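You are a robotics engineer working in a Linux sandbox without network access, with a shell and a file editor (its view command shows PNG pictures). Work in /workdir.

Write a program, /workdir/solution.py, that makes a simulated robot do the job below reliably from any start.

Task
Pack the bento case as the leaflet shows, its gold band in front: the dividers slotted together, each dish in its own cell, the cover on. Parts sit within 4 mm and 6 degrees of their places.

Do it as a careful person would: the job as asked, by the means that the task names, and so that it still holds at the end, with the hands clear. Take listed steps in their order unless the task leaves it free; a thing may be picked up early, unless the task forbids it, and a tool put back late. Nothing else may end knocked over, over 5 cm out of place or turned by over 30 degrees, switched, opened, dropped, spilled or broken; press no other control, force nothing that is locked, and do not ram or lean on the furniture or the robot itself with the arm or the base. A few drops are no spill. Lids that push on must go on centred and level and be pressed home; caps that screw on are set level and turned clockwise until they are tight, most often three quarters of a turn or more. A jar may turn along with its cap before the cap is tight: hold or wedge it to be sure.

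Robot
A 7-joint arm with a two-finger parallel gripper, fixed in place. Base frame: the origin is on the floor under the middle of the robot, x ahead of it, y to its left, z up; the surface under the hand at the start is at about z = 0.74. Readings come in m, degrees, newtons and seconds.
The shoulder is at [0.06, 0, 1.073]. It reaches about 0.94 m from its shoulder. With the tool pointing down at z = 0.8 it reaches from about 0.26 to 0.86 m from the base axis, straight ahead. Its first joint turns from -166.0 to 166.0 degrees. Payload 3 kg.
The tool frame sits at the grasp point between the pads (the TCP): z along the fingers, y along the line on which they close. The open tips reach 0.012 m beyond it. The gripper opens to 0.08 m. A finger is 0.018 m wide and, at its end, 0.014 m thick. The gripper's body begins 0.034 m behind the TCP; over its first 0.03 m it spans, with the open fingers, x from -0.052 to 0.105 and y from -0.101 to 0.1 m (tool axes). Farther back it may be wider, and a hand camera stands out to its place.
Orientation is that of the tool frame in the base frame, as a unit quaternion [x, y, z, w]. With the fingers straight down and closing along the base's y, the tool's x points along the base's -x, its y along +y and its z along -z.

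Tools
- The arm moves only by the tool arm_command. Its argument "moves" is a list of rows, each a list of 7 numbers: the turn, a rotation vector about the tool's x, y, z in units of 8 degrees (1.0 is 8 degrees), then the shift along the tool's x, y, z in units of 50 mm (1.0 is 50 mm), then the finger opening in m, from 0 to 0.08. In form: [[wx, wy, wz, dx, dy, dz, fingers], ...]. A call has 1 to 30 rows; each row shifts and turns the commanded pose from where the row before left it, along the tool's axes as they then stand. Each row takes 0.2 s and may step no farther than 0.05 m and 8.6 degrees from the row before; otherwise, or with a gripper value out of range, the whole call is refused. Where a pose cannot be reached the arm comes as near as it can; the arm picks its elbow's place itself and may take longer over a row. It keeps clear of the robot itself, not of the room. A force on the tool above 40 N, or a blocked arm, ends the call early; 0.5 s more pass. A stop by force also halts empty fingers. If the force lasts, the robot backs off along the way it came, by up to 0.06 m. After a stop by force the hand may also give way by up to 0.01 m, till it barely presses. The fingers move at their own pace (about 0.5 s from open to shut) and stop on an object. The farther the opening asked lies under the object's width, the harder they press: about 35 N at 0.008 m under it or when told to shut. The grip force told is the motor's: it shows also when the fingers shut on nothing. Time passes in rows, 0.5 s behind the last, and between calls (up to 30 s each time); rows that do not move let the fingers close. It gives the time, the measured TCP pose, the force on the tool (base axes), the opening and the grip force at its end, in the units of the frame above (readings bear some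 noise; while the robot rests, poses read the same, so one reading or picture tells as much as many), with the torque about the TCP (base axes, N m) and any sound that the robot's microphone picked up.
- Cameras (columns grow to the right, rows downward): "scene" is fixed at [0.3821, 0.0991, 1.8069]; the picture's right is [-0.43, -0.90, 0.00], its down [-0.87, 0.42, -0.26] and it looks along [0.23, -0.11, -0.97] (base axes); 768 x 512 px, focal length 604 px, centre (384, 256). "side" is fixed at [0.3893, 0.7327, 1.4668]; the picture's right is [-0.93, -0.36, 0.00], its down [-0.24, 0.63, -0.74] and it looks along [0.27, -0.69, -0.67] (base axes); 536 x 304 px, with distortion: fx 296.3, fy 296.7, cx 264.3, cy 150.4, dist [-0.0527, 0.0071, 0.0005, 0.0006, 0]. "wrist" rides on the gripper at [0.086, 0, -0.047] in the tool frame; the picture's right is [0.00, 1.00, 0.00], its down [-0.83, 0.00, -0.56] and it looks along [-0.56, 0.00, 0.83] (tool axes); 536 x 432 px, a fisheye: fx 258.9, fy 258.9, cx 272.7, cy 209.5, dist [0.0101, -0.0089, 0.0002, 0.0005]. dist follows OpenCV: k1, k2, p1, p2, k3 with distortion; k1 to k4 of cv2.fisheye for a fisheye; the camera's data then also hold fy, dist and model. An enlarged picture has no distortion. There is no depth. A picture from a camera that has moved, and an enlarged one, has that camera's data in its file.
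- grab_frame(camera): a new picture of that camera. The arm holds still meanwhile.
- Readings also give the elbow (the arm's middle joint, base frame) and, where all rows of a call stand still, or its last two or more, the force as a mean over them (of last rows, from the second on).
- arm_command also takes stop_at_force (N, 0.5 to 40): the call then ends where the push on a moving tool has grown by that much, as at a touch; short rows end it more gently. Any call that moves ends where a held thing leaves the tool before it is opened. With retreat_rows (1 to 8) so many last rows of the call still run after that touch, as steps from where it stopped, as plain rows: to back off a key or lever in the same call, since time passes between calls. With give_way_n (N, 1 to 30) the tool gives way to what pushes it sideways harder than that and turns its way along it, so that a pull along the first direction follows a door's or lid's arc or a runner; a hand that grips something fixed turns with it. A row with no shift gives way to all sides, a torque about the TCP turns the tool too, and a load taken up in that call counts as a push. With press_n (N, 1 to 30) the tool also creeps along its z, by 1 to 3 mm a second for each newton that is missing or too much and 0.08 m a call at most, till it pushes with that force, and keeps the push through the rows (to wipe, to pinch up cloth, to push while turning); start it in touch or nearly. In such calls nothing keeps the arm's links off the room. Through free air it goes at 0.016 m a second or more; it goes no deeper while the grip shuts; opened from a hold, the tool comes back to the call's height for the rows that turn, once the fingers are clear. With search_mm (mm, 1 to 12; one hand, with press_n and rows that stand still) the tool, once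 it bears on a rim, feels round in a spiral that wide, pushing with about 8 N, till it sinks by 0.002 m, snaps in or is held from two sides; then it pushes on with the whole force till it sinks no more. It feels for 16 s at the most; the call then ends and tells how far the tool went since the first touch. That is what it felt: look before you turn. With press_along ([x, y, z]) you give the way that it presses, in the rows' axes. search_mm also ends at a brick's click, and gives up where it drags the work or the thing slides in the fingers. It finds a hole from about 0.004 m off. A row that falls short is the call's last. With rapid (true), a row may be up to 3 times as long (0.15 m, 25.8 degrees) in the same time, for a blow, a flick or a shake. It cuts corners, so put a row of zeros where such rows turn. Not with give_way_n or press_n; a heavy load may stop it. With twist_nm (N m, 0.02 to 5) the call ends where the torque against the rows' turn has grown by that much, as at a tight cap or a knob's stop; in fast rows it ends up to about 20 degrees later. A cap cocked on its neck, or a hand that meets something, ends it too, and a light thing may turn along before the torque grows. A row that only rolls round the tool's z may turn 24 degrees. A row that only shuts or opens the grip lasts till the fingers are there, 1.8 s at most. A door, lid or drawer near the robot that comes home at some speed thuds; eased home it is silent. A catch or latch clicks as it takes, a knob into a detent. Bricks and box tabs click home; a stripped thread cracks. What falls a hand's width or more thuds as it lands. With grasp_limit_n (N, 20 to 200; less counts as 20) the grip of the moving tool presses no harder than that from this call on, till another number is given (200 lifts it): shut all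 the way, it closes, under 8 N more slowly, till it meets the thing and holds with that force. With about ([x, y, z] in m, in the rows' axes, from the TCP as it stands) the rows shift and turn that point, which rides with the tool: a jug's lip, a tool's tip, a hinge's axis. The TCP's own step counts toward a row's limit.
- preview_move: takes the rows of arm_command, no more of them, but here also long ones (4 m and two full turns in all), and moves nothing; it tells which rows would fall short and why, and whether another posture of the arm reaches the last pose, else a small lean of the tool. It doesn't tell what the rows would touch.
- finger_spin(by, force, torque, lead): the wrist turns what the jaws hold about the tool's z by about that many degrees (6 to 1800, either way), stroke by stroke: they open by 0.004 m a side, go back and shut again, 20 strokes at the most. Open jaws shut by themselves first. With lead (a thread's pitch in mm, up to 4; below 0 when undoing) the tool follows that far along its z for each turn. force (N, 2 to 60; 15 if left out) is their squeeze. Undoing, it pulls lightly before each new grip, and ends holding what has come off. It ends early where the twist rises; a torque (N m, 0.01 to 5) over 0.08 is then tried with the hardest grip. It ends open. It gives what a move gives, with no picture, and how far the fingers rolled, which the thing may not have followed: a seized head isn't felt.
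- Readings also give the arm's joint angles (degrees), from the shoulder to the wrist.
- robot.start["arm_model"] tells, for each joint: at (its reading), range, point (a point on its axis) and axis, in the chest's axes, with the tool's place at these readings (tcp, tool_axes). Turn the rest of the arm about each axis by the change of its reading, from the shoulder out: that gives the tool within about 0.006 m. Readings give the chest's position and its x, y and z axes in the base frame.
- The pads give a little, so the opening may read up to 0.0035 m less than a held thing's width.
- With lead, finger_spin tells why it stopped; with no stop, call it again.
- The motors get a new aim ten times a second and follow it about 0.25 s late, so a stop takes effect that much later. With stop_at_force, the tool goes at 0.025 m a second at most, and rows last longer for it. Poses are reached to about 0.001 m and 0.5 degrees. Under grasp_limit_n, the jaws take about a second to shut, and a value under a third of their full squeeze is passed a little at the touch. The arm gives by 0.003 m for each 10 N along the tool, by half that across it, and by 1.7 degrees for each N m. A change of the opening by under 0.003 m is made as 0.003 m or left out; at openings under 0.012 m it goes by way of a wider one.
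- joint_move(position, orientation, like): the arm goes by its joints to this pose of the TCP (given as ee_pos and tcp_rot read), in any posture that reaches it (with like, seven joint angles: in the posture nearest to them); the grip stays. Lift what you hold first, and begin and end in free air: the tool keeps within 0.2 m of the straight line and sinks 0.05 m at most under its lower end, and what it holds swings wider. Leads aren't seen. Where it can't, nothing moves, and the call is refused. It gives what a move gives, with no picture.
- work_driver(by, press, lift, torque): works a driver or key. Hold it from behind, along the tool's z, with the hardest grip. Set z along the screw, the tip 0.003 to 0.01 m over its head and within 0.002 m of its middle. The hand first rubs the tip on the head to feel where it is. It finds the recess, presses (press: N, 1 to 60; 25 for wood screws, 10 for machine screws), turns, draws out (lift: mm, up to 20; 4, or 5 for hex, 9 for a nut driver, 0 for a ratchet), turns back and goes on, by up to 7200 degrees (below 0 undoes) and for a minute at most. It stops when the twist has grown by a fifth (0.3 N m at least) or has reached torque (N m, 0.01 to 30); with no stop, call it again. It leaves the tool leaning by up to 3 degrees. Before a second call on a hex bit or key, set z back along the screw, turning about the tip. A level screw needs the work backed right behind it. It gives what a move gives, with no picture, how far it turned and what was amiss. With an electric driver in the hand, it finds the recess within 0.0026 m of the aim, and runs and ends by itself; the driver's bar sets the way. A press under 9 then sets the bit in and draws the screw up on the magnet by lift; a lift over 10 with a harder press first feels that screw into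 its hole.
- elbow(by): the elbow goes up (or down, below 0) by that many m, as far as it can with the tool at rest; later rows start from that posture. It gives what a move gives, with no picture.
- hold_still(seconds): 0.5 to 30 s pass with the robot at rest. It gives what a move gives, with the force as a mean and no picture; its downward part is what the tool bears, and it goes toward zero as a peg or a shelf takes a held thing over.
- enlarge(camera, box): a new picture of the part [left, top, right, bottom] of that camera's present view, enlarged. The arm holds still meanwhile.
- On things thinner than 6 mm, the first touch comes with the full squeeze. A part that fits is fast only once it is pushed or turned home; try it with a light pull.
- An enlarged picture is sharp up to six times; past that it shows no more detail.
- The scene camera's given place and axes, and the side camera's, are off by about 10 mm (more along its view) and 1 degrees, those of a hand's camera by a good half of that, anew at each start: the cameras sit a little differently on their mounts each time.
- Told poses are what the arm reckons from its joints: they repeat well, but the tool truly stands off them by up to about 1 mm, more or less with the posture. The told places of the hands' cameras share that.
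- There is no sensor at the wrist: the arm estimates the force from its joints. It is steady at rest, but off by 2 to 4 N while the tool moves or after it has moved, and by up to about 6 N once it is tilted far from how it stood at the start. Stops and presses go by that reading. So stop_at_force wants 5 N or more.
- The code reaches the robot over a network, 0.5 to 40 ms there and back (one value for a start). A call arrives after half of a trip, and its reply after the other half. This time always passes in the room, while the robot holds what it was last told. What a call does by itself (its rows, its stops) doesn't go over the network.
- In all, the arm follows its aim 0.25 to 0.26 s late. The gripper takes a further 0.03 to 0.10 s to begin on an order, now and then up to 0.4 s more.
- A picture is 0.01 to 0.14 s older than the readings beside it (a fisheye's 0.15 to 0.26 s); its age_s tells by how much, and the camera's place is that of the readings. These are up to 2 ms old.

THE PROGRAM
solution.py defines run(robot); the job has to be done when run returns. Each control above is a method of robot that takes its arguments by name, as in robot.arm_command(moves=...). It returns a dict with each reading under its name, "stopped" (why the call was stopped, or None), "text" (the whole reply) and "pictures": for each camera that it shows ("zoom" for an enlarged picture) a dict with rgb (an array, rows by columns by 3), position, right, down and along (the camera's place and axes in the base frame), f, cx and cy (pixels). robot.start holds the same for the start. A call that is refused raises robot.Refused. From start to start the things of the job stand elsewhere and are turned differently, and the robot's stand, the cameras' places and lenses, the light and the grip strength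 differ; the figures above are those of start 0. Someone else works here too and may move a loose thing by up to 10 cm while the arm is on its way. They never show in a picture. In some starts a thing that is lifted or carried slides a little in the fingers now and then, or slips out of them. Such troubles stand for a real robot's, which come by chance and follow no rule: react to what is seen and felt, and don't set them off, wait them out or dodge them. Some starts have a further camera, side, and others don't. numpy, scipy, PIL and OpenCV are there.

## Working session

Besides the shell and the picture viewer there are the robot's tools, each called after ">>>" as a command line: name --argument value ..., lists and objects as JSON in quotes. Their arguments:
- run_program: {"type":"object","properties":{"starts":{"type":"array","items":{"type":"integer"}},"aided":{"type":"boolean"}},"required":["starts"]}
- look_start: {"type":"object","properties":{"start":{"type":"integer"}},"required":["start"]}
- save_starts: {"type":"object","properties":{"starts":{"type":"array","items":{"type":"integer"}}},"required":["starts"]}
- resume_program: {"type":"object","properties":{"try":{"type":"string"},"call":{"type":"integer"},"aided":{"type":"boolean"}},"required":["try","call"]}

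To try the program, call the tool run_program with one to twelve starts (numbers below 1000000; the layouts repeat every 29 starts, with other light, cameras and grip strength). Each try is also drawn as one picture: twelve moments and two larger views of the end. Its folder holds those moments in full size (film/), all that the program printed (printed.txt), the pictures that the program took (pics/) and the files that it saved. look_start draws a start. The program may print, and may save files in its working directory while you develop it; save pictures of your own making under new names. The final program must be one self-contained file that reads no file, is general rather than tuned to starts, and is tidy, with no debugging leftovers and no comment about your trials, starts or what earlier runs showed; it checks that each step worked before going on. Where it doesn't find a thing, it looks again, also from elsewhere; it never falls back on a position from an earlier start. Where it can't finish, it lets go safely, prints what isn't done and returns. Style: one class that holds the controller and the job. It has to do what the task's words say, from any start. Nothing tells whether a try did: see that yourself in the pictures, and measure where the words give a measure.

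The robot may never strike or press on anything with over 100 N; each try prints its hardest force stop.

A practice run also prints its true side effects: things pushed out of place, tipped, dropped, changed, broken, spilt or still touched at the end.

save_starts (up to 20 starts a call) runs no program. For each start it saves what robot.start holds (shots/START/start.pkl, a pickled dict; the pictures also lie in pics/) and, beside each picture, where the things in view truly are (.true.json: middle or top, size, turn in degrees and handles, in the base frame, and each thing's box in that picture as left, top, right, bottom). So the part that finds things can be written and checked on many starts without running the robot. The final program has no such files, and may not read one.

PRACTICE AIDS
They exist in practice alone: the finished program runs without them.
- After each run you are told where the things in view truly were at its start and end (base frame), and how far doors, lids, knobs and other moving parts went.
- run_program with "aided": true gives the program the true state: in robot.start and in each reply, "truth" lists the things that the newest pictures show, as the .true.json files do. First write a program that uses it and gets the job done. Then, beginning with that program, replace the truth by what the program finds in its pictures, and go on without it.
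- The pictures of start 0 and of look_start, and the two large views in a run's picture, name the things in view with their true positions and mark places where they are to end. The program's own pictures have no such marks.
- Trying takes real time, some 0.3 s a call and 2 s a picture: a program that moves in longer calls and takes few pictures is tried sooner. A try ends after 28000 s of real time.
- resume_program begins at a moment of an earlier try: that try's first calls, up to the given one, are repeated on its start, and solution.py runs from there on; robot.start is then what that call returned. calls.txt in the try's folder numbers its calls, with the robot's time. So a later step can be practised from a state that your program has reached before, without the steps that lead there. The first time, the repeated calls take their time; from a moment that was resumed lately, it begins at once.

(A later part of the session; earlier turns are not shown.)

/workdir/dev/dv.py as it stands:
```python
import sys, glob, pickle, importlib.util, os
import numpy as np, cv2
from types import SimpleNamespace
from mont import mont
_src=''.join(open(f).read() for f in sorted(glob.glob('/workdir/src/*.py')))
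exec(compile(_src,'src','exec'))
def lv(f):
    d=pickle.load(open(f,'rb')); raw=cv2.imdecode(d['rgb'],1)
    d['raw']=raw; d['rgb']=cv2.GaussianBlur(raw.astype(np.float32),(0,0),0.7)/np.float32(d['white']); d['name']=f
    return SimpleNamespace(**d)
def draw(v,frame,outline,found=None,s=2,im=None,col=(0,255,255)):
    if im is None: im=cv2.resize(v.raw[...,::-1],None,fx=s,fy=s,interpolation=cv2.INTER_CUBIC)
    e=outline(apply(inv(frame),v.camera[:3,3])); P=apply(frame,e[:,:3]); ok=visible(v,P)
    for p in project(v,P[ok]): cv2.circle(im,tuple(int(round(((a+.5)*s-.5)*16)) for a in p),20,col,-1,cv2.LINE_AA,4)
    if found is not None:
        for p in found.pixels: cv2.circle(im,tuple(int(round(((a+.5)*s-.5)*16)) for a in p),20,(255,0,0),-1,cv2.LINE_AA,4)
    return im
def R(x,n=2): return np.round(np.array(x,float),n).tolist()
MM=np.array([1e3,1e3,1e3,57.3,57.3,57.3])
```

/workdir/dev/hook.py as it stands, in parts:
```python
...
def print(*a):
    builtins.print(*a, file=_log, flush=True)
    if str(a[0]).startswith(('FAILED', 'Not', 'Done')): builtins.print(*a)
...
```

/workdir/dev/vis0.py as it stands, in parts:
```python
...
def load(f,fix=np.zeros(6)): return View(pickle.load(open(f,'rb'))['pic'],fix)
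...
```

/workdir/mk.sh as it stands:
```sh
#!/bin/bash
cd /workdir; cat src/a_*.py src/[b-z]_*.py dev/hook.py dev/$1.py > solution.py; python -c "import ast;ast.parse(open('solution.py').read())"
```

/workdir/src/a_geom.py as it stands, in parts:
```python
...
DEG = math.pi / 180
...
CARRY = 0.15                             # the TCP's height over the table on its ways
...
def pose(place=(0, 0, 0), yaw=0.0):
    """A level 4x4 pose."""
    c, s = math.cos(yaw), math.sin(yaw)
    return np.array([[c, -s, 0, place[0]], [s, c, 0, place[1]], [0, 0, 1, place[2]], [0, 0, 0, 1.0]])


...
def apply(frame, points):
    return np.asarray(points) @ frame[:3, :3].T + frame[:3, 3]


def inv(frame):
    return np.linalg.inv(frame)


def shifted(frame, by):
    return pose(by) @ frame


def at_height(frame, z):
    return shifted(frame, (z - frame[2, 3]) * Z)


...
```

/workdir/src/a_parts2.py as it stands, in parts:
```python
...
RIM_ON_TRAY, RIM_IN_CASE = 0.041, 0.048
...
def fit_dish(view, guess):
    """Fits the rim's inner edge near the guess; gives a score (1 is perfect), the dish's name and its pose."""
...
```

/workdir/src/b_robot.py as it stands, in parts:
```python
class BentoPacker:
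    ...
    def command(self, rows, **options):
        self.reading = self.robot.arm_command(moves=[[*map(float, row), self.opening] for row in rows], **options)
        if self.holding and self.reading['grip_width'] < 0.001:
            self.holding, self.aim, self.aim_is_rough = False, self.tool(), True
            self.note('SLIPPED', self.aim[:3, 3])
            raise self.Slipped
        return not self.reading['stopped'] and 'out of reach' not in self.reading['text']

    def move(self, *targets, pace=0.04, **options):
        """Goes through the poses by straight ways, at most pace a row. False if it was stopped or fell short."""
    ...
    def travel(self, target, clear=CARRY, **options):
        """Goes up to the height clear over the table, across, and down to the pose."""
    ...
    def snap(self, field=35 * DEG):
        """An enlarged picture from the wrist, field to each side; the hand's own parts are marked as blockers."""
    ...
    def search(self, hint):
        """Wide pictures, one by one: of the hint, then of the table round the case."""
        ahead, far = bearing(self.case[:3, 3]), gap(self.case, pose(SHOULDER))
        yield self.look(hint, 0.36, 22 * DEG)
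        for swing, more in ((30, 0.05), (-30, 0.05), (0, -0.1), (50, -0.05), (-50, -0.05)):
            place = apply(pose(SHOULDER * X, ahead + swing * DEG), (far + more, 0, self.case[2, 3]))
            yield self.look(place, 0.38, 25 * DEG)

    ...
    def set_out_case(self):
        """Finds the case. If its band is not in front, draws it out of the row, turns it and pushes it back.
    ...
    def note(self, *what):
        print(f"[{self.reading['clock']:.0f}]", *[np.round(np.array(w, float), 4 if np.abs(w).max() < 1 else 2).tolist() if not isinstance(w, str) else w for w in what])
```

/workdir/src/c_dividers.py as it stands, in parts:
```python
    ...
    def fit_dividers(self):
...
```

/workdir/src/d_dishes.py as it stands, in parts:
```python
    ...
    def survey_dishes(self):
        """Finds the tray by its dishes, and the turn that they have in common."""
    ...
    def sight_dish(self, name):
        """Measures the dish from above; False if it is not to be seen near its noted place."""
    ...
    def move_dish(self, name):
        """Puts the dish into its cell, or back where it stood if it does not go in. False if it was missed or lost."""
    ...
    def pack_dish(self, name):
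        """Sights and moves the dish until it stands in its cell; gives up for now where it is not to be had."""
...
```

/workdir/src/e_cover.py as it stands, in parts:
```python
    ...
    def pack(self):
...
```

```bash
cd /workdir && python dev/sm.py 039; grep -E "PACKED|aside|TRUE.*dish|calibrated|AMISS" runs/039_start206/log.txt | cut -c1-130; echo; grep -A9 "sight brown" runs/039_start208/log.txt | cut -c1-150; cat runs/038_start208/calls.txt | awk '{printf "%s:%s:%s ", $1,$2,substr($4,1,3)}' | fold -w 200 | sed -n 9,14p
```

```text
== 039_start206 ['Done: the bento case is packed.'] t 490
  proud [-0.2, 2.8, 0.0, 2.2] seated [(0.91, -1.5), (0.9, 0.4), (0.85, 1.0), (0.88, -0.7)]
  packed [1.5, 0.9, 1.9, 1.8, 0.9, 1.6, 0.3, 1.9, 1.6] grips 10 sync 15 cover [[0.0, 2.15]] [0.48, 0.51, 0.53]
     [344] SLIPPED [0.6683, -0.1957, 0.8903]
  true dishes 9 max 2.2 yaw [] div z [4.0, 4.0, 4.0, 4.0] cover [[-0.0, 0.0, 33.0, 0.0, 0.0]]
  aside [1.6, 0.4, 1.8, -1.9, 0.8, -1.7, 0.3, 1.9, 1.5]
== 039_start208 ['Done: the bento case is packed.'] t 510
  proud [1.8, -0.1, 0.2, 0.3] seated [(0.91, -0.7), (1.0, 0.6), (0.87, 0.8), (0.85, -0.4)]
  packed [0.6, 0.8, 0.5, 0.7, 0.3, 0.6, 0.6, 0.5, 0.2] grips 10 sync 16 cover [[0.0, 0.9185]] [0.47, 0.56, 0.55]
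  true dishes 9 max 1.4 yaw [] div z [4.0, 4.0, 4.0, 4.0] cover [[-1.0, 0.0, 33.0, 0.0, 0.0]]
  aside [-0.4, -0.5, -0.1, -0.5, 0.5, 0.1, -0.1, -0.7, 0.6, -0.2]
[26] calibrated 0.8772 [4.87, -3.64, 1.86, -0.52, 0.08, 0.93] [0.6046, -0.0076, 0.7721] -91.69
[232] aside 1.58
[232] PACKED purple knotweed [-1.45, 0.47, 0.43]
[257] aside 0.4093
[257] PACKED green radish [-0.755, -0.4525, 0.0]
[281] aside 1.78
[281] PACKED brown rice [-1.45, 1.25, 0.0]
[307] aside -1.9
[307] PACKED pink soy bean [1.17, -1.31, -0.07]
[332] aside 0.8166
[332] PACKED orange plum [-0.8081, 0.3505, 0.5303]
[369] aside -1.7
[369] PACKED yellow black bean [0.78, -1.35, -0.0]
[395] aside 0.2511
[395] PACKED blue omelette [-0.3143, -0.1458, -0.7314]
[419] aside 1.87
[419] PACKED white pork [-1.34, 1.32, 0.59]
[447] aside 1.52
[447] PACKED teal carrot [-1.15, 1.16, 0.82]
[451] AMISS []
TRUE blue omelette dish [-0.  1. -2.] -1.0 0
TRUE yellow black bean dish [ 1. -1. -2.] 2.0 0
TRUE green radish dish [ 0.  0. -2.] 0.0 0
TRUE teal carrot dish [-1.  1. -2.] 2.0 0
TRUE purple knotweed dish [-1.  1. -2.] 0.0 0
TRUE white pork dish [-1.  1. -2.] 0.0 0
TRUE pink soy bean dish [ 2. -1. -2.] -1.0 0
TRUE brown rice dish [-1.  2. -2.] 0.0 0
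TRUE orange plum dish [ 0. -0. -2.] 0.0 0

[264] sight brown rice [-1.84, 0.55, 0.0]
[264] grip brown rice 1.0 -19.2 -0.0 0.0
[269] grasp 46.0 21.7
[269] took [0.1168, -0.0031, 0.1185, 0.0368, -0.2536, -0.0632]
[275] sight case 0.8128 [0.63, -1.4, -0.3, 1.22]
   ~ 278.2 [0.5561, -0.119, 0.7972] [-2.6, -0.5, 0.7] 0.0456 21.2 ['stopped in row 7: the force on the tool changed by as much as was aske']
   ~ 279.5 [0.5574, -0.1194, 0.7966] [-2.7, -0.4, -1.1] 0.0456 20.4 ['stopped in row 4: the force on the tool changed by as much as was aske']
[280] set down 10.52 0.0456 [0.73, 0.66, 9.02, -0.04, -0.11, 0.07]
[282] SYNC [-13.5, 10.7, 0.1, 135.2, -0.2, 34.0, 28.3]
   ~ 286.3 [0.6158, -0.3129, 0.7895] [-2.8, -0.5, 0.6] 0.0456 21.0 ['stopped in row 8: the force on the tool changed by as much as was aske']
--
[293] sight brown rice [-0.4038, -0.6751, 0.0]
[293] aside -0.1399
[293] grip brown rice 1.0 -19.03 -0.0 0.0
[299] grasp 46.0 21.6
[299] took [0.1068, -0.3602, 0.0186, -0.0724, -0.2174, 0.1512]
[304] sight case 0.8054 [0.2398, -0.0324, -0.3668, 0.0963]
   ~ 307.7 [0.557, -0.1187, 0.7926] [-3.2, 0.7, 1.8] 0.046 22.1 ['stopped in row 8: the force on the tool changed by as much as was aske']
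   ~ 309.0 [0.557, -0.1192, 0.7926] [-2.5, 0.1, 1.4] 0.046 21.6 ['stopped in row 3: the force on the tool changed by as much as was aske']
[309] set down 6.52 0.046 [0.28, 0.3, 5.02, -0.06, 0.15, 0.32]
[314] SYNC [0.6, 11.1, -13.9, 135.1, 5.2, 34.4, 24.0]
--
[315] sight brown rice [0.3009, -0.2041, 0.0113]
[315] aside -0.4785
[315] PACKED brown rice [0.4692, 0.0148, 0.3161]
[320] sight pink soy bean [0.69, 1.86, 0.65]
[320] grip pink soy bean 1.0 -3.38 -0.0 0.0
[325] grasp 46.0 22.0
[325] took [-0.0625, -0.3096, 0.0187, -0.0366, -0.1086, -0.2007]
[332] sight case 0.8774 [-0.4784, -0.2988, -0.3571, 0.0376]
[335] set down 0.9185 0.046 [-0.5083, -0.2138, -0.5815, -0.0426, -0.1063, -0.0594]
[339] SYNC [10.0, 9.4, -16.4, 137.6, 4.9, 33.5, 31.5]
:195.8:arm 129:202.4:arm 130:203.9:arm 131:205.1:arm 132:206.2:arm 133:207.6:arm 134:208.5:joi 135:209.7:arm 136:211.2:hol 137:211.2:enl 138:211.3:enl 139:213.7:arm 140:215.2:hol 141:215.3:enl 142:218
.2:arm 143:219.8:hol 144:219.8:enl 145:222.2:arm 146:223.9:arm 147:225.1:arm 148:226.4:arm 149:229.0:arm 150:230.5:hol 151:230.6:enl 152:232.0:arm 153:234.1:arm 154:235.3:arm 155:236.4:arm 156:237.6:a
rm 157:238.5:joi 158:240.0:hol 159:240.1:enl 160:243.0:arm 161:244.5:hol 162:244.6:enl 163:246.9:arm 164:248.7:arm 165:249.8:arm 166:251.2:arm 167:253.9:arm 168:255.5:hol 169:255.5:enl 170:256.9:arm 1
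71:259.0:arm 172:260.0:arm 173:261.1:arm 174:262.3:arm 175:263.1:joi 176:264.6:hol 177:264.7:enl 178:267.4:arm 179:268.9:hol 180:269.0:enl 181:271.6:arm 182:273.4:arm 183:274.7:arm 184:276.1:arm 185:2
77.2:arm 186:278.7:arm 187:279.6:joi 188:281.1:hol 189:281.1:enl 190:283.4:arm 191:284.9:hol 192:285.0:enl 193:287.6:arm 194:289.3:arm 195:291.0:arm 196:292.3:arm 197:294.7:arm 198:296.2:hol 199:296.2
:enl 200:297.6:arm 201:299.8:arm 202:300.9:arm 203:302.1:arm 204:303.2:arm 205:304.6:joi 206:306.1:hol 207:306.2:enl 208:309.7:arm 209:311.2:hol 210:311.3:enl 211:313.6:arm 212:315.3:arm 213:316.5:arm
```

```bash
cd /workdir && python - <<'EOF'
import glob,re,numpy as np
for d in sorted(glob.glob('runs/03[3-9]_start*')):
    try: L=open(d+'/log.txt').read().split('\n')
    except: continue
    nums=lambda l:[float(x) for x in re.findall(r'-?\d+\.?\d*(?:e-?\d+)?',l.split(']',1)[1])]
    A=[nums(l)[0] for l in L if ' aside ' in l]
    G=[nums(l) for l in L if ' grasp 4' in l]
    if len(A)>5: print(d[5:],'F %.0f w %.1f'%(np.median([g[1] for g in G]),np.median([g[0] for g in G])),'sd %.2f'%np.std(A),np.round(A,1).tolist())
EOF
grep -B9 "aside" runs/039_start206/log.txt | cut -c1-140 | head -50
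```

```text
033_start133 F 44 w 46.0 sd 0.35 [-0.2, -0.8, 0.1, -0.8, 0.0, -0.0, -0.4, -0.1, 0.2]
033_start135 F 22 w 46.2 sd 0.89 [-0.8, -0.9, -1.6, -1.0, -0.2, -0.4, 1.1, 1.1, 0.1]
033_start136 F 44 w 45.7 sd 0.87 [-0.6, -0.7, -0.6, -1.5, 1.9, -0.1, 0.3, 0.1, 0.3, -0.4]
033_start137 F 34 w 46.0 sd 0.99 [-0.1, -2.3, 0.2, -0.1, -0.3, 0.2, 1.8, -0.3, 0.1, -1.0]
033_start138 F 30 w 46.1 sd 0.71 [-0.6, -1.1, -1.8, 0.0, 0.4, 0.3, 0.4, -0.1, 0.1]
033_start139 F 30 w 46.0 sd 0.61 [-0.6, -0.6, -0.1, -0.3, 0.0, 0.6, -0.3, 1.3]
033_start140 F 28 w 46.0 sd 0.32 [-0.1, 0.0, -0.4, -0.4, -0.0, 0.1, -0.2, 0.6, -0.4]
033_start141 F 32 w 46.0 sd 0.41 [0.2, -0.3, -0.3, -0.1, 0.1, -0.5, 1.1, -0.1, 0.0, -0.1]
033_start142 F 21 w 46.0 sd 1.41 [-3.0, -2.1, -1.6, -0.4, 0.8, -0.2, 2.3, -0.7, -0.8, 0.9, -0.5]
033_start143 F 21 w 46.1 sd 1.21 [-0.5, -2.9, -1.5, 1.9, 1.1, 0.5, 0.4, -0.1, -0.2, 0.4, 0.3]
033_start144 F 29 w 46.1 sd 0.94 [2.6, 0.7, -1.0, -0.3, -0.1, 0.2, 0.1, -0.7, -0.3, -0.4]
035_start146 F 29 w 46.0 sd 0.90 [-0.6, -0.3, -0.7, -1.4, -1.5, 0.3, -0.3, 0.9, 1.3]
035_start147 F 20 w 46.2 sd 0.66 [0.5, -1.2, -1.2, -0.3, 0.9, -0.7, -0.6, 0.1, -0.4]
035_start148 F 20 w 46.2 sd 0.89 [0.6, -1.1, 0.3, 0.1, -1.7, 1.3, -0.2, 0.4, -0.9]
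035_start150 F 38 w 45.9 sd 1.27 [-3.2, -0.2, -0.4, 1.8, -0.5, -0.6, -2.0, -0.1, 0.1, 0.3]
037_start145 F 29 w 46.0 sd 0.62 [-1.0, -0.5, 0.9, -0.6, -0.7, -0.9, 0.1, 0.2, 0.4]
037_start154 F 20 w 46.1 sd 0.35 [-0.0, 0.1, -0.2, -0.4, 0.7, -0.3, -0.5, -0.4, -0.2]
037_start155 F 37 w 45.8 sd 0.28 [-0.9, -0.2, -0.5, -0.2, -0.3, -0.0, -0.3, 0.1, -0.2]
037_start156 F 37 w 45.7 sd 0.97 [1.8, -0.2, -0.4, -0.5, -1.3, 0.4, -0.5, 1.9, -0.1, 0.3]
037_start157 F 30 w 46.0 sd 0.65 [0.6, 0.3, -0.0, 0.2, 1.6, -0.1, 0.4, -0.9, 0.5, -0.6]
037_start158 F 37 w 45.8 sd 1.13 [-0.2, 1.9, -2.8, -0.0, 0.2, -0.4, 0.2, 1.3, -0.4, -0.1, -0.7]
037_start159 F 43 w 46.0 sd 0.69 [0.1, -1.1, 0.3, 0.1, -0.4, 0.4, -0.1, 1.7, -0.0]
037_start160 F 37 w 45.9 sd 0.95 [-1.9, 0.5, 0.1, 0.3, -0.8, -0.5, 0.2, 0.3, 2.0, -0.0]
037_start161 F 36 w 45.8 sd 0.81 [0.1, -0.4, -0.2, 0.2, -0.1, 1.4, -0.8, 1.6, -0.7]
037_start162 F 25 w 46.2 sd 0.42 [-0.3, 0.1, 0.2, 0.5, -0.8, -0.3, 0.2, 0.1, -0.7]
037_start163 F 21 w 46.0 sd 0.78 [-0.5, -0.9, 0.1, -0.5, 1.0, -0.9, 1.4, 0.1, -0.5]
037_start164 F 35 w 45.8 sd 1.54 [-1.7, -0.3, -2.1, 0.2, -2.0, -0.2, -1.6, 3.0, -1.2, 1.4, 1.7, 0.1]
039_start206 F 36 w 45.7 sd 1.35 [1.6, 0.4, 1.8, -1.9, 0.8, -1.7, 0.3, 1.9, 1.5]
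039_start208 F 22 w 46.0 sd 0.41 [-0.4, -0.5, -0.1, -0.5, 0.5, 0.1, -0.1, -0.7, 0.6, -0.2]
[212] sight purple knotweed [0.21, -1.11, 0.11]
[212] grip purple knotweed 1.0 -10.24 -0.0 0.0
[218] grasp 45.7 35.7
[218] took [0.3549, 0.3093, 0.1529, 0.1523, 0.0556, 0.1551]
[223] sight case 0.7969 [0.9, 0.86, -0.28, 1.73]
[226] set down 1.45 0.0457 [-0.1817, 0.506, -0.047, 0.1078, -0.039, 0.1818]
[231] SYNC [8.4, 15.6, -9.2, 127.8, 3.9, 36.7, 41.8]
[232] sight case 0.9414 [-0.1112, 0.1685, -0.4543, 0.0904]
[232] sight purple knotweed [-1.56, 0.64, 0.43]
[232] aside 1.58
--
[237] sight green radish [1.12, 0.0, -0.0]
[237] grip green radish 1.0 -3.55 -0.0 0.0
[242] grasp 45.9 35.5
[242] took [0.2111, -0.0315, 0.053, 0.1039, -0.0482, 0.0507]
[247] sight case 0.9724 [0.01, 1.36, -0.04, -1.22]
[251] set down 1.35 0.0459 [-0.2955, 0.6899, -0.147, 0.0389, 0.1078, 0.0965]
[255] SYNC [-5.5, 23.4, -1.4, 115.1, 0.9, 41.4, 38.0]
[257] sight case 0.9739 [0.046, 0.223, 0.0241, 0.5288]
[257] sight green radish [-0.7383, -0.1978, 0.0303]
[257] aside 0.4093
--
[261] sight brown rice [-1.8, -0.83, -0.0]
[261] grip brown rice 1.0 -14.35 -0.0 0.0
[266] grasp 45.7 36.4
[266] took [0.0593, 0.3, 0.3531, -0.1039, 0.0482, 0.0507]
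[272] sight case 0.8307 [1.26, -1.98, -0.47, -0.81]
[275] set down 1.45 0.0457 [-0.2151, 0.2489, -0.047, 0.1856, 0.1766, -0.0987]
[280] SYNC [10.7, 8.1, -11.3, 139.2, 3.2, 32.8, 42.5]
[281] sight case 1.0 [0.0682, -0.1628, -0.273, -0.522]
[281] sight brown rice [-1.42, 1.09, -0.03]
[281] aside 1.78
--
[286] sight pink soy bean [1.68, 1.08, 0.48]
[286] grip pink soy bean 1.0 2.58 -0.0 0.0
[292] grasp 45.7 35.7
[292] took [0.0707, -0.4116, 0.2532, 0.0487, 0.1037, -0.0679]
[298] sight case 0.8387 [0.57, -1.3, -0.88, -0.73]
[301] set down 1.35 0.0457 [-0.4157, 0.1596, -0.147, -0.1467, -0.069, 0.079]
[306] SYNC [17.6, 8.6, -11.2, 138.3, 3.0, 33.2, 49.6]
[307] sight case 0.9701 [0.05, -0.06, -1.04, 0.87]
[307] sight pink soy bean [1.28, -1.42, -0.02]
[307] aside -1.9
--
[312] sight orange plum [-2.51, -0.47, 0.06]
[312] grip orange plum 1.0 -7.94 -0.0 0.0
[317] grasp 45.9 36.0
[317] took [0.2525, -0.0358, 0.1531, 0.0556, -0.1522, -0.0104]
[323] sight case 0.8519 [-0.08, 2.29, 0.01, 2.43]
[326] set down 1.25 0.0459 [-0.4019, 0.6885, -0.247, -0.1078, 0.039, -0.1096]
```

```bash
cd /workdir && cat > dev/rel.py <<'EOF'


class Rel(Rec):
    def probe(self, what):
        v = self.snap(42 * DEG)
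        tool = self.tool()
        T = min((t for t in self._truth if 'dish' in t['name']), key=lambda t: np.linalg.norm(np.array(t['centre'][:2]) - tool[:2, 3]))
        guess = pose(np.r_[T['centre'][:2], self.table + RIM_IN_CASE])
        q, name, dish = fit_dish(v, guess)
        self.note('PROBE', what, name, q, apply(inv(tool), dish[:3, 3]) * 1e3, apply(inv(tool), T['centre']) * 1e3, T['tilt'], self.reading['grip_width'] * 1e3, self.reading['contact_force'], tool[:3, 3] * 1e3)

    def release(self, opening):
        if opening != 0.056 or not self.holding:
            return super().release(opening)
        self.probe('held')
        self.opening, self.holding, self.aim_is_rough = opening, False, True
        self.command([np.zeros(6)] * 2)
        self.probe('open')
        self.move(shifted(self.aim, 0.028 * Z), pace=0.015)
        self.probe('up  ')


def run(robot):
    b = Rel(robot)
    b.put_cover_on = lambda: None
    b.pack()
EOF
./mk.sh rel; grep -n " 2[01][0-9]\.[0-9] s" runs/039_start206/calls.txt | head -3
```

```text
133:133 200.6 s arm_command
134:134 201.3 s joint_move
135:135 202.7 s arm_command
```

>>> run_program --starts '[206,164]' --aided true

```text
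start 206: the program ran to its end; ended at 530 s after 400 calls; force stops 0; side effects: none; picture: runs/040_start206/film.png
truly, at the start (base frame, m): bento case middle [0.604, -0.008, 0.756], turned -91.0 degrees; long green divider middle [0.615, 0.396, 0.761], turned -2.0 degrees; short pale divider middle [0.617, 0.449, 0.761], turned -2.0 degrees; long green divider middle [0.614, 0.369, 0.761], turned -2.0 degrees; short pale divider middle [0.616, 0.422, 0.761], turned -2.0 degrees; clear cover middle [0.609, 0.235, 0.79], turned -92.0 degrees; blue omelette dish middle [0.617, -0.361, 0.764], turned -82.0 degrees; yellow black bean dish middle [0.668, -0.196, 0.764], turned -82.0 degrees; green radish dish middle [0.533, -0.294, 0.764], turned -82.0 degrees; teal carrot dish middle [0.69, -0.351, 0.764], turned -82.0 degrees; purple knotweed dish middle [0.522, -0.217, 0.764], turned -82.0 degrees; white pork dish middle [0.679, -0.274, 0.764], turned -82.0 degrees; pink soy bean dish middle [0.544, -0.372, 0.764], turned -82.0 degrees; brown rice dish middle [0.595, -0.207, 0.764], turned -82.0 degrees; orange plum dish middle [0.606, -0.284, 0.764], turned -82.0 degrees
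truly, at the end (base frame, m): bento case middle [0.605, -0.009, 0.756], turned -91.0 degrees; long green divider middle [0.578, -0.009, 0.76], turned 89.0 degrees; short pale divider middle [0.605, -0.039, 0.76], turned -1.0 degrees; long green divider middle [0.634, -0.01, 0.76], turned 89.0 degrees; short pale divider middle [0.607, 0.022, 0.76], turned -1.0 degrees; clear cover middle [0.609, 0.235, 0.79], turned -92.0 degrees; blue omelette dish middle [0.663, 0.051, 0.77], turned -92.0 degrees; yellow black bean dish middle [0.661, -0.01, 0.77], turned -92.0 degrees; green radish dish middle [0.661, -0.071, 0.77], turned -92.0 degrees; teal carrot dish middle [0.606, 0.052, 0.77], turned -92.0 degrees; purple knotweed dish middle [0.606, -0.009, 0.77], turned -90.0 degrees; white pork dish middle [0.604, -0.07, 0.77], turned -92.0 degrees; pink soy bean dish middle [0.551, 0.052, 0.77], turned -90.0 degrees; brown rice dish middle [0.55, -0.008, 0.77], turned -89.0 degrees; orange plum dish middle [0.549, -0.069, 0.77], turned -91.0 degrees; bento leaflet middle [0.872, -0.009, 0.873], turned -90.0 degrees
Done: the bento case is packed.

start 164: the program ran to its end; ended at 503 s after 372 calls; force stops 0; side effects: none; picture: runs/040_start164/film.png
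truly, at the start (base frame, m): bento case middle [0.655, -0.055, 0.756], turned -90.0 degrees; long green divider middle [0.648, 0.353, 0.761], turned 9.0 degrees; short pale divider middle [0.639, 0.406, 0.761], turned 9.0 degrees; long green divider middle [0.653, 0.327, 0.761], turned 9.0 degrees; short pale divider middle [0.644, 0.38, 0.761], turned 9.0 degrees; clear cover middle [0.675, 0.194, 0.79], turned -81.0 degrees; blue omelette dish middle [0.666, -0.409, 0.764], turned -99.0 degrees; yellow black bean dish middle [0.763, -0.267, 0.764], turned -99.0 degrees; green radish dish middle [0.605, -0.321, 0.764], turned -99.0 degrees; teal carrot dish middle [0.739, -0.421, 0.764], turned -99.0 degrees; purple knotweed dish middle [0.617, -0.244, 0.764], turned -99.0 degrees; white pork dish middle [0.751, -0.344, 0.764], turned -99.0 degrees; pink soy bean dish middle [0.593, -0.398, 0.764], turned -99.0 degrees; brown rice dish middle [0.69, -0.255, 0.764], turned -99.0 degrees; orange plum dish middle [0.678, -0.332, 0.764], turned -99.0 degrees; divider board middle [0.664, 0.259, 0.749], turned -81.0 degrees
truly, at the end (base frame, m): bento case middle [0.656, -0.058, 0.756], turned -90.0 degrees; long green divider middle [0.685, -0.058, 0.76], turned 90.0 degrees; short pale divider middle [0.657, -0.088, 0.76], turned 0.0 degrees; long green divider middle [0.628, -0.058, 0.76], turned 90.0 degrees; short pale divider middle [0.656, -0.027, 0.76], turned 0.0 degrees; clear cover middle [0.675, 0.193, 0.79], turned -80.0 degrees; blue omelette dish middle [0.713, 0.003, 0.77], turned -90.0 degrees; yellow black bean dish middle [0.713, -0.057, 0.77], turned -89.0 degrees; green radish dish middle [0.713, -0.119, 0.77], turned -89.0 degrees;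 teal carrot dish middle [0.656, 0.003, 0.77], turned -89.0 degrees; purple knotweed dish middle [0.657, -0.058, 0.77], turned -90.0 degrees; white pork dish middle [0.656, -0.118, 0.77], turned -90.0 degrees; pink soy bean dish middle [0.6, 0.003, 0.77], turned -91.0 degrees; brown rice dish middle [0.599, -0.059, 0.77], turned -89.0 degrees; orange plum dish middle [0.6, -0.12, 0.77], turned -88.0 degrees; bento leaflet middle [0.935, -0.055, 0.873], turned -90.0 degrees
Done: the bento case is packed.
```

```bash
cd /workdir && for s in 206 164; do grep -E "PROBE|aside|SLIP" runs/040_start$s/log.txt | sed 's/PROBE//' | cut -c1-165; echo; done
```

```text
[229]  held purple knotweed 0.228 [1.65, 0.42, 2.92] [-0.07, -0.07, 20.9] 0.0 45.7 [-1.8, 1.1, 6.5] [606.0, -8.9, 790.9]
[232]  open purple knotweed 0.3715 [1.49, 0.23, 3.02] [-0.07, 0.07, 21.0] 0.0 55.8 [0.4, 1.1, 0.1] [605.9, -9.0, 791.0]
[235]  up   purple knotweed 0.4665 [1.0, 0.31, 26.42] [-0.14, -0.0, 44.4] 0.0 55.8 [-1.4, 1.1, -0.7] [605.9, -8.9, 814.4]
[238] aside 0.2181
[259]  held green radish 0.1368 [2.08, -0.42, -0.19] [0.53, 0.06, 17.8] 0.0 45.9 [-0.1, 1.5, 2.7] [661.3, -71.4, 787.8]
[261]  open green radish 0.1097 [1.74, -0.23, -1.59] [0.17, 0.27, 16.4] 0.0 55.9 [-0.8, 0.6, 1.1] [660.9, -71.3, 786.4]
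[264]  up   green radish 0.2647 [1.1, 0.54, 26.91] [0.36, 0.11, 44.9] 0.0 55.9 [-0.8, 1.9, -0.8] [661.1, -71.3, 814.9]
[268] aside 0.4087
[296]  held green radish -0.0992 [-1.99, 0.38, 3.32] [-0.93, -0.26, 27.3] 0.0 45.6 [-1.6, 1.7, 4.1] [595.4, -206.2, 791.3]
[299]  open green radish -0.1153 [-1.8, 1.39, 3.31] [-0.93, -0.26, 27.3] 0.0 56.4 [0.1, 1.2, 0.1] [595.4, -206.2, 791.3]
[302]  up   brown rice -0.3803 [-1.26, -0.23, 30.92] [-0.97, 0.07, 54.9] 0.0 56.4 [0.0, 0.6, -0.2] [595.2, -206.4, 818.9]
[305] aside 0.6747
[321]  held brown rice 0.027 [1.99, 0.62, -0.08] [-0.22, 0.21, 17.9] 0.0 45.9 [0.2, 0.0, 3.6] [549.7, -8.0, 787.9]
[324]  open brown rice 0.1881 [1.38, 0.27, -1.18] [-0.57, 0.42, 16.8] 0.0 55.9 [0.5, 0.4, 1.0] [549.3, -7.9, 786.8]
[327]  up   brown rice 0.7002 [1.49, -0.32, 27.32] [-0.43, 0.42, 45.3] 0.0 55.9 [0.1, 0.2, -1.6] [549.4, -8.0, 815.3]
[331] aside -0.1353
[368]  held pink soy bean -0.1481 [1.88, -0.19, 4.42] [-0.79, -0.4, 21.4] 0.0 45.7 [-0.2, 1.1, 0.5] [550.7, 52.8, 792.4]
[371]  open pink soy bean -0.1658 [1.83, -0.07, 4.42] [-0.79, -0.4, 22.4] 0.0 55.8 [0.0, 0.9, 0.3] [550.7, 52.8, 792.4]
[374]  up   pink soy bean 0.3974 [0.87, 0.27, 32.32] [-0.89, -0.1, 50.3] 0.0 55.8 [-0.7, 1.2, -1.5] [550.4, 52.6, 820.3]
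[378] aside 0.0028
[398]  held orange plum -0.0091 [1.21, -0.22, 0.02] [-0.3, -0.77, 17.0] 1.0 45.7 [-0.8, 1.3, 3.6] [548.3, -69.3, 788.0]
[401]  open orange plum 0.116 [1.99, 0.36, -0.98] [-0.17, 0.5, 17.0] 0.0 55.8 [-0.1, 1.4, 1.6] [548.5, -69.3, 787.0]
[404]  up   orange plum 0.5554 [0.38, 1.08, 26.42] [-0.72, 0.71, 44.4] 0.0 55.8 [0.5, 0.8, -0.5] [548.0, -69.2, 814.4]
[407] aside 1.17
[426]  held yellow black bean -0.1647 [1.98, -0.54, 0.02] [0.11, -0.13, 18.0] 0.0 45.9 [0.6, 1.5, 4.2] [661.2, -10.0, 788.0]
[429]  open yellow black bean -0.1679 [2.25, 0.01, -1.08] [0.11, -0.13, 16.9] 0.0 55.9 [1.0, 1.3, 1.9] [661.2, -10.0, 786.9]
[432]  up   yellow black bean 0.3578 [1.69, -0.49, 26.72] [0.42, -0.32, 44.7] 0.0 55.9 [0.7, 0.7, 0.3] [661.6, -10.1, 814.7]
[436] aside -0.3356
[457]  held blue omelette 0.354 [1.99, -0.21, -0.49] [0.5, 0.15, 17.5] 0.0 45.9 [0.3, 1.9, 1.9] [663.2, 50.6, 787.5]
[460]  open blue omelette 0.3452 [1.5, 0.11, -0.99] [0.17, 0.41, 17.0] 0.0 55.9 [-0.2, 2.5, 0.6] [662.8, 50.6, 787.0]
[463]  up   blue omelette 0.3564 [0.94, 0.01, 26.91] [0.3, -0.1, 44.9] 0.0 55.9 [0.4, 0.8, -0.2] [663.2, 50.9, 814.9]
[466] aside -0.1893
[487]  held white pork 0.121 [2.6, -0.39, 0.12] [0.43, -0.42, 18.1] 0.0 45.9 [-0.6, 2.5, 3.7] [604.6, -70.0, 788.1]
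[489]  open white pork 0.2331 [2.94, -0.41, -0.88] [0.5, -0.49, 17.1] 0.0 55.9 [0.0, 2.1, 1.2] [604.7, -70.0, 787.1]
[492]  up   white pork 0.7908 [1.66, -0.07, 27.42] [0.5, -0.07, 45.4] 0.0 55.9 [0.2, 1.4, -1.8] [604.4, -70.3, 815.4]
[496] aside 0.5166
[517]  held teal carrot 0.0767 [1.7, -0.45, 0.02] [0.24, -0.0, 18.0] 0.0 45.9 [0.8, 0.3, 3.3] [606.2, 51.9, 788.0]
[520]  open teal carrot 0.1004 [2.41, 0.04, -1.09] [0.38, -0.0, 16.9] 0.0 55.9 [0.3, 0.9, 0.7] [606.3, 51.8, 786.9]
[523]  up   teal carrot 0.5015 [1.6, -0.76, 27.12] [0.78, -0.39, 45.1] 0.0 55.9 [0.2, 2.0, 0.5] [606.9, 51.9, 815.1]
[526] aside -0.1482

[231]  held purple knotweed 0.2607 [1.59, -0.73, -0.29] [0.21, 0.32, 16.5] 0.0 46.1 [0.6, -0.7, 2.7] [656.9, -58.4, 787.5]
[234]  open purple knotweed 0.2757 [0.67, -0.04, -1.09] [-0.88, 0.9, 16.7] 0.0 56.0 [0.5, -0.9, 1.4] [655.7, -58.1, 786.7]
[237]  up   purple knotweed 0.4973 [0.17, 0.16, 26.71] [-0.37, 1.21, 44.5] 0.0 56.0 [-0.3, -1.2, -1.3] [655.8, -58.7, 814.5]
[240] aside -0.1981
[260]  held green radish 0.097 [2.59, -0.23, -0.08] [1.09, 0.22, 16.7] 0.0 46.1 [-0.3, -1.9, 2.7] [713.7, -119.9, 787.7]
[263]  open green radish 0.0431 [2.72, -0.02, -1.28] [1.17, 0.01, 16.5] 0.0 56.0 [-0.2, -1.4, 0.3] [713.9, -119.8, 786.5]
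[266]  up   green radish 0.1085 [0.35, -0.41, 26.81] [1.05, 0.09, 44.6] 0.0 56.0 [-0.3, -1.9, -1.1] [713.8, -119.8, 814.6]
[269] aside -0.4943
[308]  held pink soy bean -0.1231 [2.03, -0.62, -0.09] [-0.55, 0.27, 16.7] 0.0 45.9 [-0.7, -0.3, 1.9] [599.8, 2.4, 787.7]
[310]  open pink soy bean -0.092 [2.14, -0.09, -1.19] [-0.54, 0.41, 16.6] 0.0 55.8 [-0.5, 0.6, 0.4] [599.9, 2.3, 786.6]
[313]  up   pink soy bean 0.3308 [1.55, -0.19, 27.01] [-0.31, 0.28, 44.8] 0.0 55.8 [-0.2, -0.7, -0.8] [600.0, 2.5, 814.8]
[317] aside -0.241
[338]  held brown rice 0.087 [1.74, -0.3, -0.49] [0.64, -0.21, 16.3] 0.0 46.1 [-0.1, -1.8, 0.9] [599.6, -59.3, 787.3]
[341]  open brown rice 0.1588 [1.86, -0.25, -1.29] [0.63, -0.07, 16.5] 0.0 56.0 [-0.1, -1.9, 0.7] [599.5, -59.4, 786.5]
[344]  up   brown rice 0.6848 [2.33, -1.63, 27.01] [0.91, -0.39, 44.8] 0.0 56.0 [-0.1, -2.3, -1.4] [599.9, -59.4, 814.8]
[348] aside -1.78
[367]  held orange plum 0.2618 [1.89, -0.66, -0.59] [-0.26, 0.04, 16.2] 0.0 46.1 [1.5, -1.1, 0.4] [600.8, -119.8, 787.2]
[370]  open orange plum 0.4198 [2.22, -0.94, -0.59] [0.49, -0.62, 17.2] 0.0 56.0 [1.6, -1.1, 0.6] [600.8, -119.8, 787.2]
[373]  up   orange plum 0.4483 [1.0, 0.07, 26.81] [0.51, -0.23, 44.6] 0.0 56.0 [-0.6, -0.7, -2.2] [600.6, -120.0, 814.6]
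[376] aside -0.3091
[397]  held blue omelette 0.5588 [0.7514, 0.4336, 0.1087] [-0.22, 0.13, 16.9] 0.0 46.1 [-0.4, 0.5, 1.3] [712.8, 3.1, 787.9]
[400]  open blue omelette 0.4384 [1.44, 1.22, -1.39] [-0.11, 0.7, 16.4] 0.0 56.0 [-0.2, -0.3, -1.2] [712.5, 2.6, 786.4]
[403]  up   blue omelette 0.3568 [0.87, 1.05, 26.11] [0.1, 0.63, 43.9] 0.0 56.0 [1.1, -0.9, -2.9] [712.8, 2.6, 813.9]
[407] aside -0.076
[427]  held yellow black bean 0.2775 [1.67, -0.17, -0.39] [-0.89, 0.04, 17.4] 0.0 46.1 [0.4, -1.0, 3.2] [712.4, -57.7, 787.4]
[430]  open yellow black bean 0.3758 [1.76, 0.01, -1.19] [-0.82, 0.1, 16.6] 0.0 56.0 [0.2, -1.1, 0.4] [712.5, -57.7, 786.6]
[432]  up   yellow black bean 0.5556 [1.13, 0.28, 26.31] [-0.57, -0.22, 44.1] 0.0 56.0 [0.3, -1.4, -1.9] [712.5, -57.4, 814.1]
[436] aside 0.4982
[458]  held white pork 0.0296 [2.46, -0.09, -0.29] [0.55, 0.01, 16.5] 0.0 46.1 [0.6, 0.1, 0.3] [656.4, -117.6, 787.5]
[460]  open white pork 0.2473 [2.68, -0.13, -1.39] [0.84, 0.01, 16.4] 0.0 56.0 [0.7, -0.5, -0.7] [656.6, -117.4, 786.4]
[463]  up   white pork 0.7538 [1.62, 0.15, 27.21] [0.68, 0.2, 45.0] 0.0 56.0 [-0.9, -0.6, -2.7] [656.6, -117.6, 815.0]
[467] aside 0.675
[489]  held teal carrot 0.1356 [2.6, -0.33, -0.46] [2.57, 0.02, 16.42] 0.0 46.1 [-0.4, -1.3, 0.5] [656.6, 2.4, 787.6]
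[492]  open teal carrot 0.088 [2.89, -0.04, -1.4] [2.72, 0.17, 16.51] 0.0 56.0 [-1.2, -1.3, 0.2] [656.6, 2.2, 786.7]
[495]  up   teal carrot 0.5071 [4.1, 0.04, 26.63] [5.06, 0.38, 44.42] 0.0 56.0 [-0.2, -2.2, -2.3] [656.0, 2.4, 814.7]
[499] aside -0.3535
```

```bash
cd /workdir && cat dev/t6.py; python - <<'EOF'
import pickle,glob,numpy as np
for run in ('039_start206','037_start164','037_start160'):
    last={}
    print(run)
    for f in sorted(glob.glob(f'/workdir/runs/{run}/v*.pkl')):
        d=pickle.load(open(f,'rb'))
        T={t['name']:t for t in d['truth']}
        for n,t in T.items():
            if 'dish' in n or 'case' in n:
                c=np.array(t['centre'])*1e3
                if n in last and 1.5<np.linalg.norm(c-last[n])<8 and d['clock']>200: print('  ',f[-14:],d['clock'],n,last[n],c-last[n],t['yaw'],t['tilt'])
                last[n]=c
EOF
```

```text
from dv import *
last={}
for f in sorted(glob.glob(f'/workdir/runs/{sys.argv[1]}/v*.pkl')):
    v=lv(f)
    for t in v.truth or []:
        if not any(k in t['name'] for k in sys.argv[2:]): continue
        k=(tuple(t['centre']),t['yaw'],t['tilt'])
        if k not in last.setdefault(t['name'],set()): print(f.split('/')[-1],R(v.clock,0),t['name'],k)
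        last[t['name']].add(k)
039_start206
037_start164
037_start160
```

```bash
cd /workdir && cat > dev/rel.py <<'EOF'


class Rel(Rec):
    variant = 'A'
    def release(self, opening):
        if opening != 0.056 or not self.holding:
            return super().release(opening)
        V = self.variant
        if V == 'C': self.robot.hold_still(seconds=1.0)
        if V == 'F': self.move(shifted(self.aim, 0.0013 * Z))
        self.holding, self.aim_is_rough = False, True
        if V == 'G':
            self.opening = 0.049
            self.command([np.zeros(6)] * 2)
        self.opening = 0.062 if V == 'E' else opening
        self.command([np.zeros(6)] * (7 if V == 'B' else 2))
        self.move(shifted(self.aim, 0.028 * Z), pace=0.003 if V == 'D' else 0.015)


def run(robot):
    b = Rel(robot)
    b.set_out_case(); b.fit_dividers(); b.survey_dishes()
    name = 'purple knotweed'
    b.pack_dish(name)
    for k in range(70):
        b.variant = 'ABCDEFG'[k % 7]
        ok = b.move_dish(name)
        b.travel(at_height(b.aim, b.table + CARRY))
        if not b.sight_dish(name):
            b.pack_dish(name); continue
        if ok: b.note('REL', b.variant, apply(inv(b.aim), b.dishes[name][:3, 3])[:2] * 1e3)
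EOF
./mk.sh rel
```

```text
(no output)
```

>>> run_program --starts '[206,164]' --aided true

```text
start 206: the program ran to its end; ended at 1574 s after 1233 calls; force stops 0; side effects: none; picture: runs/041_start206/film.png
truly, at the start (base frame, m): bento case middle [0.604, -0.008, 0.756], turned -91.0 degrees; long green divider middle [0.615, 0.396, 0.761], turned -2.0 degrees; short pale divider middle [0.617, 0.449, 0.761], turned -2.0 degrees; long green divider middle [0.614, 0.369, 0.761], turned -2.0 degrees; short pale divider middle [0.616, 0.422, 0.761], turned -2.0 degrees; clear cover middle [0.609, 0.235, 0.79], turned -92.0 degrees; blue omelette dish middle [0.617, -0.361, 0.764], turned -82.0 degrees; yellow black bean dish middle [0.668, -0.196, 0.764], turned -82.0 degrees; green radish dish middle [0.533, -0.294, 0.764], turned -82.0 degrees; teal carrot dish middle [0.69, -0.351, 0.764], turned -82.0 degrees; purple knotweed dish middle [0.522, -0.217, 0.764], turned -82.0 degrees; white pork dish middle [0.679, -0.274, 0.764], turned -82.0 degrees; pink soy bean dish middle [0.544, -0.372, 0.764], turned -82.0 degrees; brown rice dish middle [0.595, -0.207, 0.764], turned -82.0 degrees; orange plum dish middle [0.606, -0.284, 0.764], turned -82.0 degrees
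truly, at the end (base frame, m): bento case middle [0.606, -0.01, 0.756], turned -92.0 degrees; long green divider middle [0.578, -0.009, 0.76], turned 88.0 degrees; short pale divider middle [0.605, -0.04, 0.76], turned -2.0 degrees; long green divider middle [0.634, -0.011, 0.76], turned 88.0 degrees; short pale divider middle [0.607, 0.021, 0.76], turned -2.0 degrees; clear cover middle [0.609, 0.235, 0.79], turned -92.0 degrees; blue omelette dish middle [0.617, -0.361, 0.764], turned -82.0 degrees; yellow black bean dish middle [0.668, -0.196, 0.764], turned -82.0 degrees; green radish dish middle [0.533, -0.294, 0.764], turned -82.0 degrees; teal carrot dish middle [0.69, -0.351, 0.764], turned -82.0 degrees; purple knotweed dish middle [0.605, -0.008, 0.77], turned -92.0 degrees; white pork dish middle [0.679, -0.274, 0.764], turned -82.0 degrees; pink soy bean dish middle [0.544, -0.372, 0.764], turned -82.0 degrees; brown rice dish middle [0.595, -0.207, 0.764], turned -82.0 degrees; orange plum dish middle [0.606, -0.284, 0.764], turned -82.0 degrees; bento leaflet middle [0.872, -0.009, 0.873], turned -90.0 degrees

start 164: the program ran to its end; ended at 1592 s after 1239 calls; force stops 0; side effects: none; picture: runs/041_start164/film.png
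truly, at the start (base frame, m): bento case middle [0.655, -0.055, 0.756], turned -90.0 degrees; long green divider middle [0.648, 0.353, 0.761], turned 9.0 degrees; short pale divider middle [0.639, 0.406, 0.761], turned 9.0 degrees; long green divider middle [0.653, 0.327, 0.761], turned 9.0 degrees; short pale divider middle [0.644, 0.38, 0.761], turned 9.0 degrees; clear cover middle [0.675, 0.194, 0.79], turned -81.0 degrees; blue omelette dish middle [0.666, -0.409, 0.764], turned -99.0 degrees; yellow black bean dish middle [0.763, -0.267, 0.764], turned -99.0 degrees; green radish dish middle [0.605, -0.321, 0.764], turned -99.0 degrees; teal carrot dish middle [0.739, -0.421, 0.764], turned -99.0 degrees; purple knotweed dish middle [0.617, -0.244, 0.764], turned -99.0 degrees; white pork dish middle [0.751, -0.344, 0.764], turned -99.0 degrees; pink soy bean dish middle [0.593, -0.398, 0.764], turned -99.0 degrees; brown rice dish middle [0.69, -0.255, 0.764], turned -99.0 degrees; orange plum dish middle [0.678, -0.332, 0.764], turned -99.0 degrees; divider board middle [0.664, 0.259, 0.749], turned -81.0 degrees
truly, at the end (base frame, m): bento case middle [0.655, -0.058, 0.756], turned -90.0 degrees; long green divider middle [0.627, -0.058, 0.76], turned 90.0 degrees; short pale divider middle [0.655, -0.088, 0.76], turned 0.0 degrees; long green divider middle [0.684, -0.057, 0.76], turned 90.0 degrees; short pale divider middle [0.655, -0.026, 0.76], turned 0.0 degrees; clear cover middle [0.675, 0.194, 0.79], turned -80.0 degrees; blue omelette dish middle [0.666, -0.409, 0.764], turned -99.0 degrees; yellow black bean dish middle [0.763, -0.267, 0.764], turned -99.0 degrees; green radish dish middle [0.605, -0.321, 0.764], turned -99.0 degrees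; teal carrot dish middle [0.739, -0.421, 0.764], turned -99.0 degrees; purple knotweed dish middle [0.655, -0.058, 0.77], turned -89.0 degrees; white pork dish middle [0.751, -0.344, 0.764], turned -99.0 degrees; pink soy bean dish middle [0.593, -0.398, 0.764], turned -99.0 degrees; brown rice dish middle [0.69, -0.255, 0.764], turned -99.0 degrees; orange plum dish middle [0.678, -0.332, 0.764], turned -99.0 degrees; bento leaflet middle [0.935, -0.055, 0.873], turned -90.0 degrees
```

```bash
cd /workdir && cat > dev/relsm.py <<'EOF'
import re,sys,glob,numpy as np
for d in sorted(glob.glob(f'/workdir/runs/{sys.argv[1]}_start*')):
    L=open(d+'/log.txt').read().split('\n'); V={}
    for l in L:
        m=re.search(r'REL (\w) \[(.*), (.*)\]',l)
        if m: V.setdefault(m[1],[]).append((float(m[2]),float(m[3])))
    print(d[-12:], 'slips',sum('SLIPPED' in l for l in L))
    for k,v in sorted(V.items()):
        v=np.array(v); print(' ',k,'x',np.round(v[:,0],1).tolist(),'\n    y',np.round(v[:,1],1).tolist())
EOF
python dev/relsm.py 041
```

```text
041_start164 slips 0
  A x [-0.3, 0.1, -0.4, 0.2, 0.5, -0.3, -0.7, 0.0, -0.9, 0.2] 
    y [-1.1, -1.0, -0.6, -1.1, -2.1, -2.9, -3.0, -2.2, -1.2, -0.8]
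  B x [0.3, -0.5, 0.2, -0.9, -0.6, 0.4, -0.8, -0.3, 0.2, -0.8] 
    y [-0.8, -0.8, -2.6, -2.8, -0.9, 1.2, -1.3, -1.4, -1.3, -2.7]
  C x [-0.2, -0.4, -0.5, 0.0, -0.0, -1.0, -0.6, -0.4, -0.5, 0.3] 
    y [-2.3, -1.2, -0.8, -0.9, -1.1, 0.8, -2.0, -2.8, -1.4, -2.9]
  D x [-0.2, -0.3, 0.3, -0.7, -0.0, -0.0, 1.3, -1.0, 0.2, -0.1] 
    y [-1.0, -0.6, -1.7, -3.3, -1.3, 1.3, -2.4, -2.1, -2.6, -2.3]
  E x [-0.4, 0.0, 0.2, -0.3, 0.0, -0.4, -0.1, -0.2, -0.7, -0.0] 
    y [-2.9, -1.0, -0.8, -0.9, -1.0, -1.5, -3.3, -2.3, -1.2, -0.5]
  F x [1.4, 0.9, -0.4, 0.5, 0.6, 0.4, 0.4, -0.0, -0.1, -0.4] 
    y [-2.4, -1.8, -3.2, -3.0, -3.5, -1.1, -1.6, -1.1, -0.6, -1.3]
  G x [-0.7, -0.8, -0.9, -1.0, 0.2, -0.5, -0.1, 0.2, -0.5, 0.3] 
    y [-1.0, -1.0, -1.3, -1.3, -1.4, -0.9, -0.9, -2.1, -1.9, -1.1]
041_start206 slips 2
  A x [-0.1, -0.3, 0.1, -0.1, -0.1, -0.4, -0.2, -0.2, -0.8] 
    y [-1.5, 0.4, 0.4, 2.8, 0.3, 0.7, 1.9, 0.4, 0.4]
  B x [-0.9, 0.4, -0.4, -0.0, -0.1, 0.1, -0.0, -0.5, -0.0, -0.3] 
    y [-0.6, 0.9, 0.1, 0.4, 2.4, 0.6, 0.6, 1.9, 0.8, 0.9]
  C x [-0.3, -0.4, 0.4, -0.1, -0.2, 0.3, -0.0, -0.1, -0.2, -0.3] 
    y [0.9, 0.3, 0.2, -0.7, 0.5, -1.4, 0.8, 2.3, 0.9, 1.0]
  D x [-0.4, 0.0, 0.3, -0.6, -0.3, -0.3, -0.2, -0.6, -1.0, -1.1] 
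    y [1.1, 2.4, 0.4, 2.4, 2.7, 0.6, -1.7, 0.5, 3.0, 0.3]
  E x [-0.6, 0.4, 0.1, 0.0, -0.8, 0.4, -0.4, 0.4, -1.8] 
    y [0.9, -0.8, 0.3, 2.6, 1.0, 0.6, 0.2, 1.4, 2.7]
  F x [-0.5, -0.6, 0.4, 0.0, 0.7, 0.1, -0.2, -0.0, -0.2, -0.3] 
    y [2.9, 0.4, 0.4, 2.2, 0.7, 0.6, 1.1, 0.7, 1.1, 3.1]
  G x [-0.2, 0.6, 0.2, -0.1, -0.0, 0.6, 0.3, 0.2, -0.0, -0.4] 
    y [1.2, 0.1, 0.1, 0.2, 0.4, -0.3, -0.2, 0.7, 1.0, 1.4]
```

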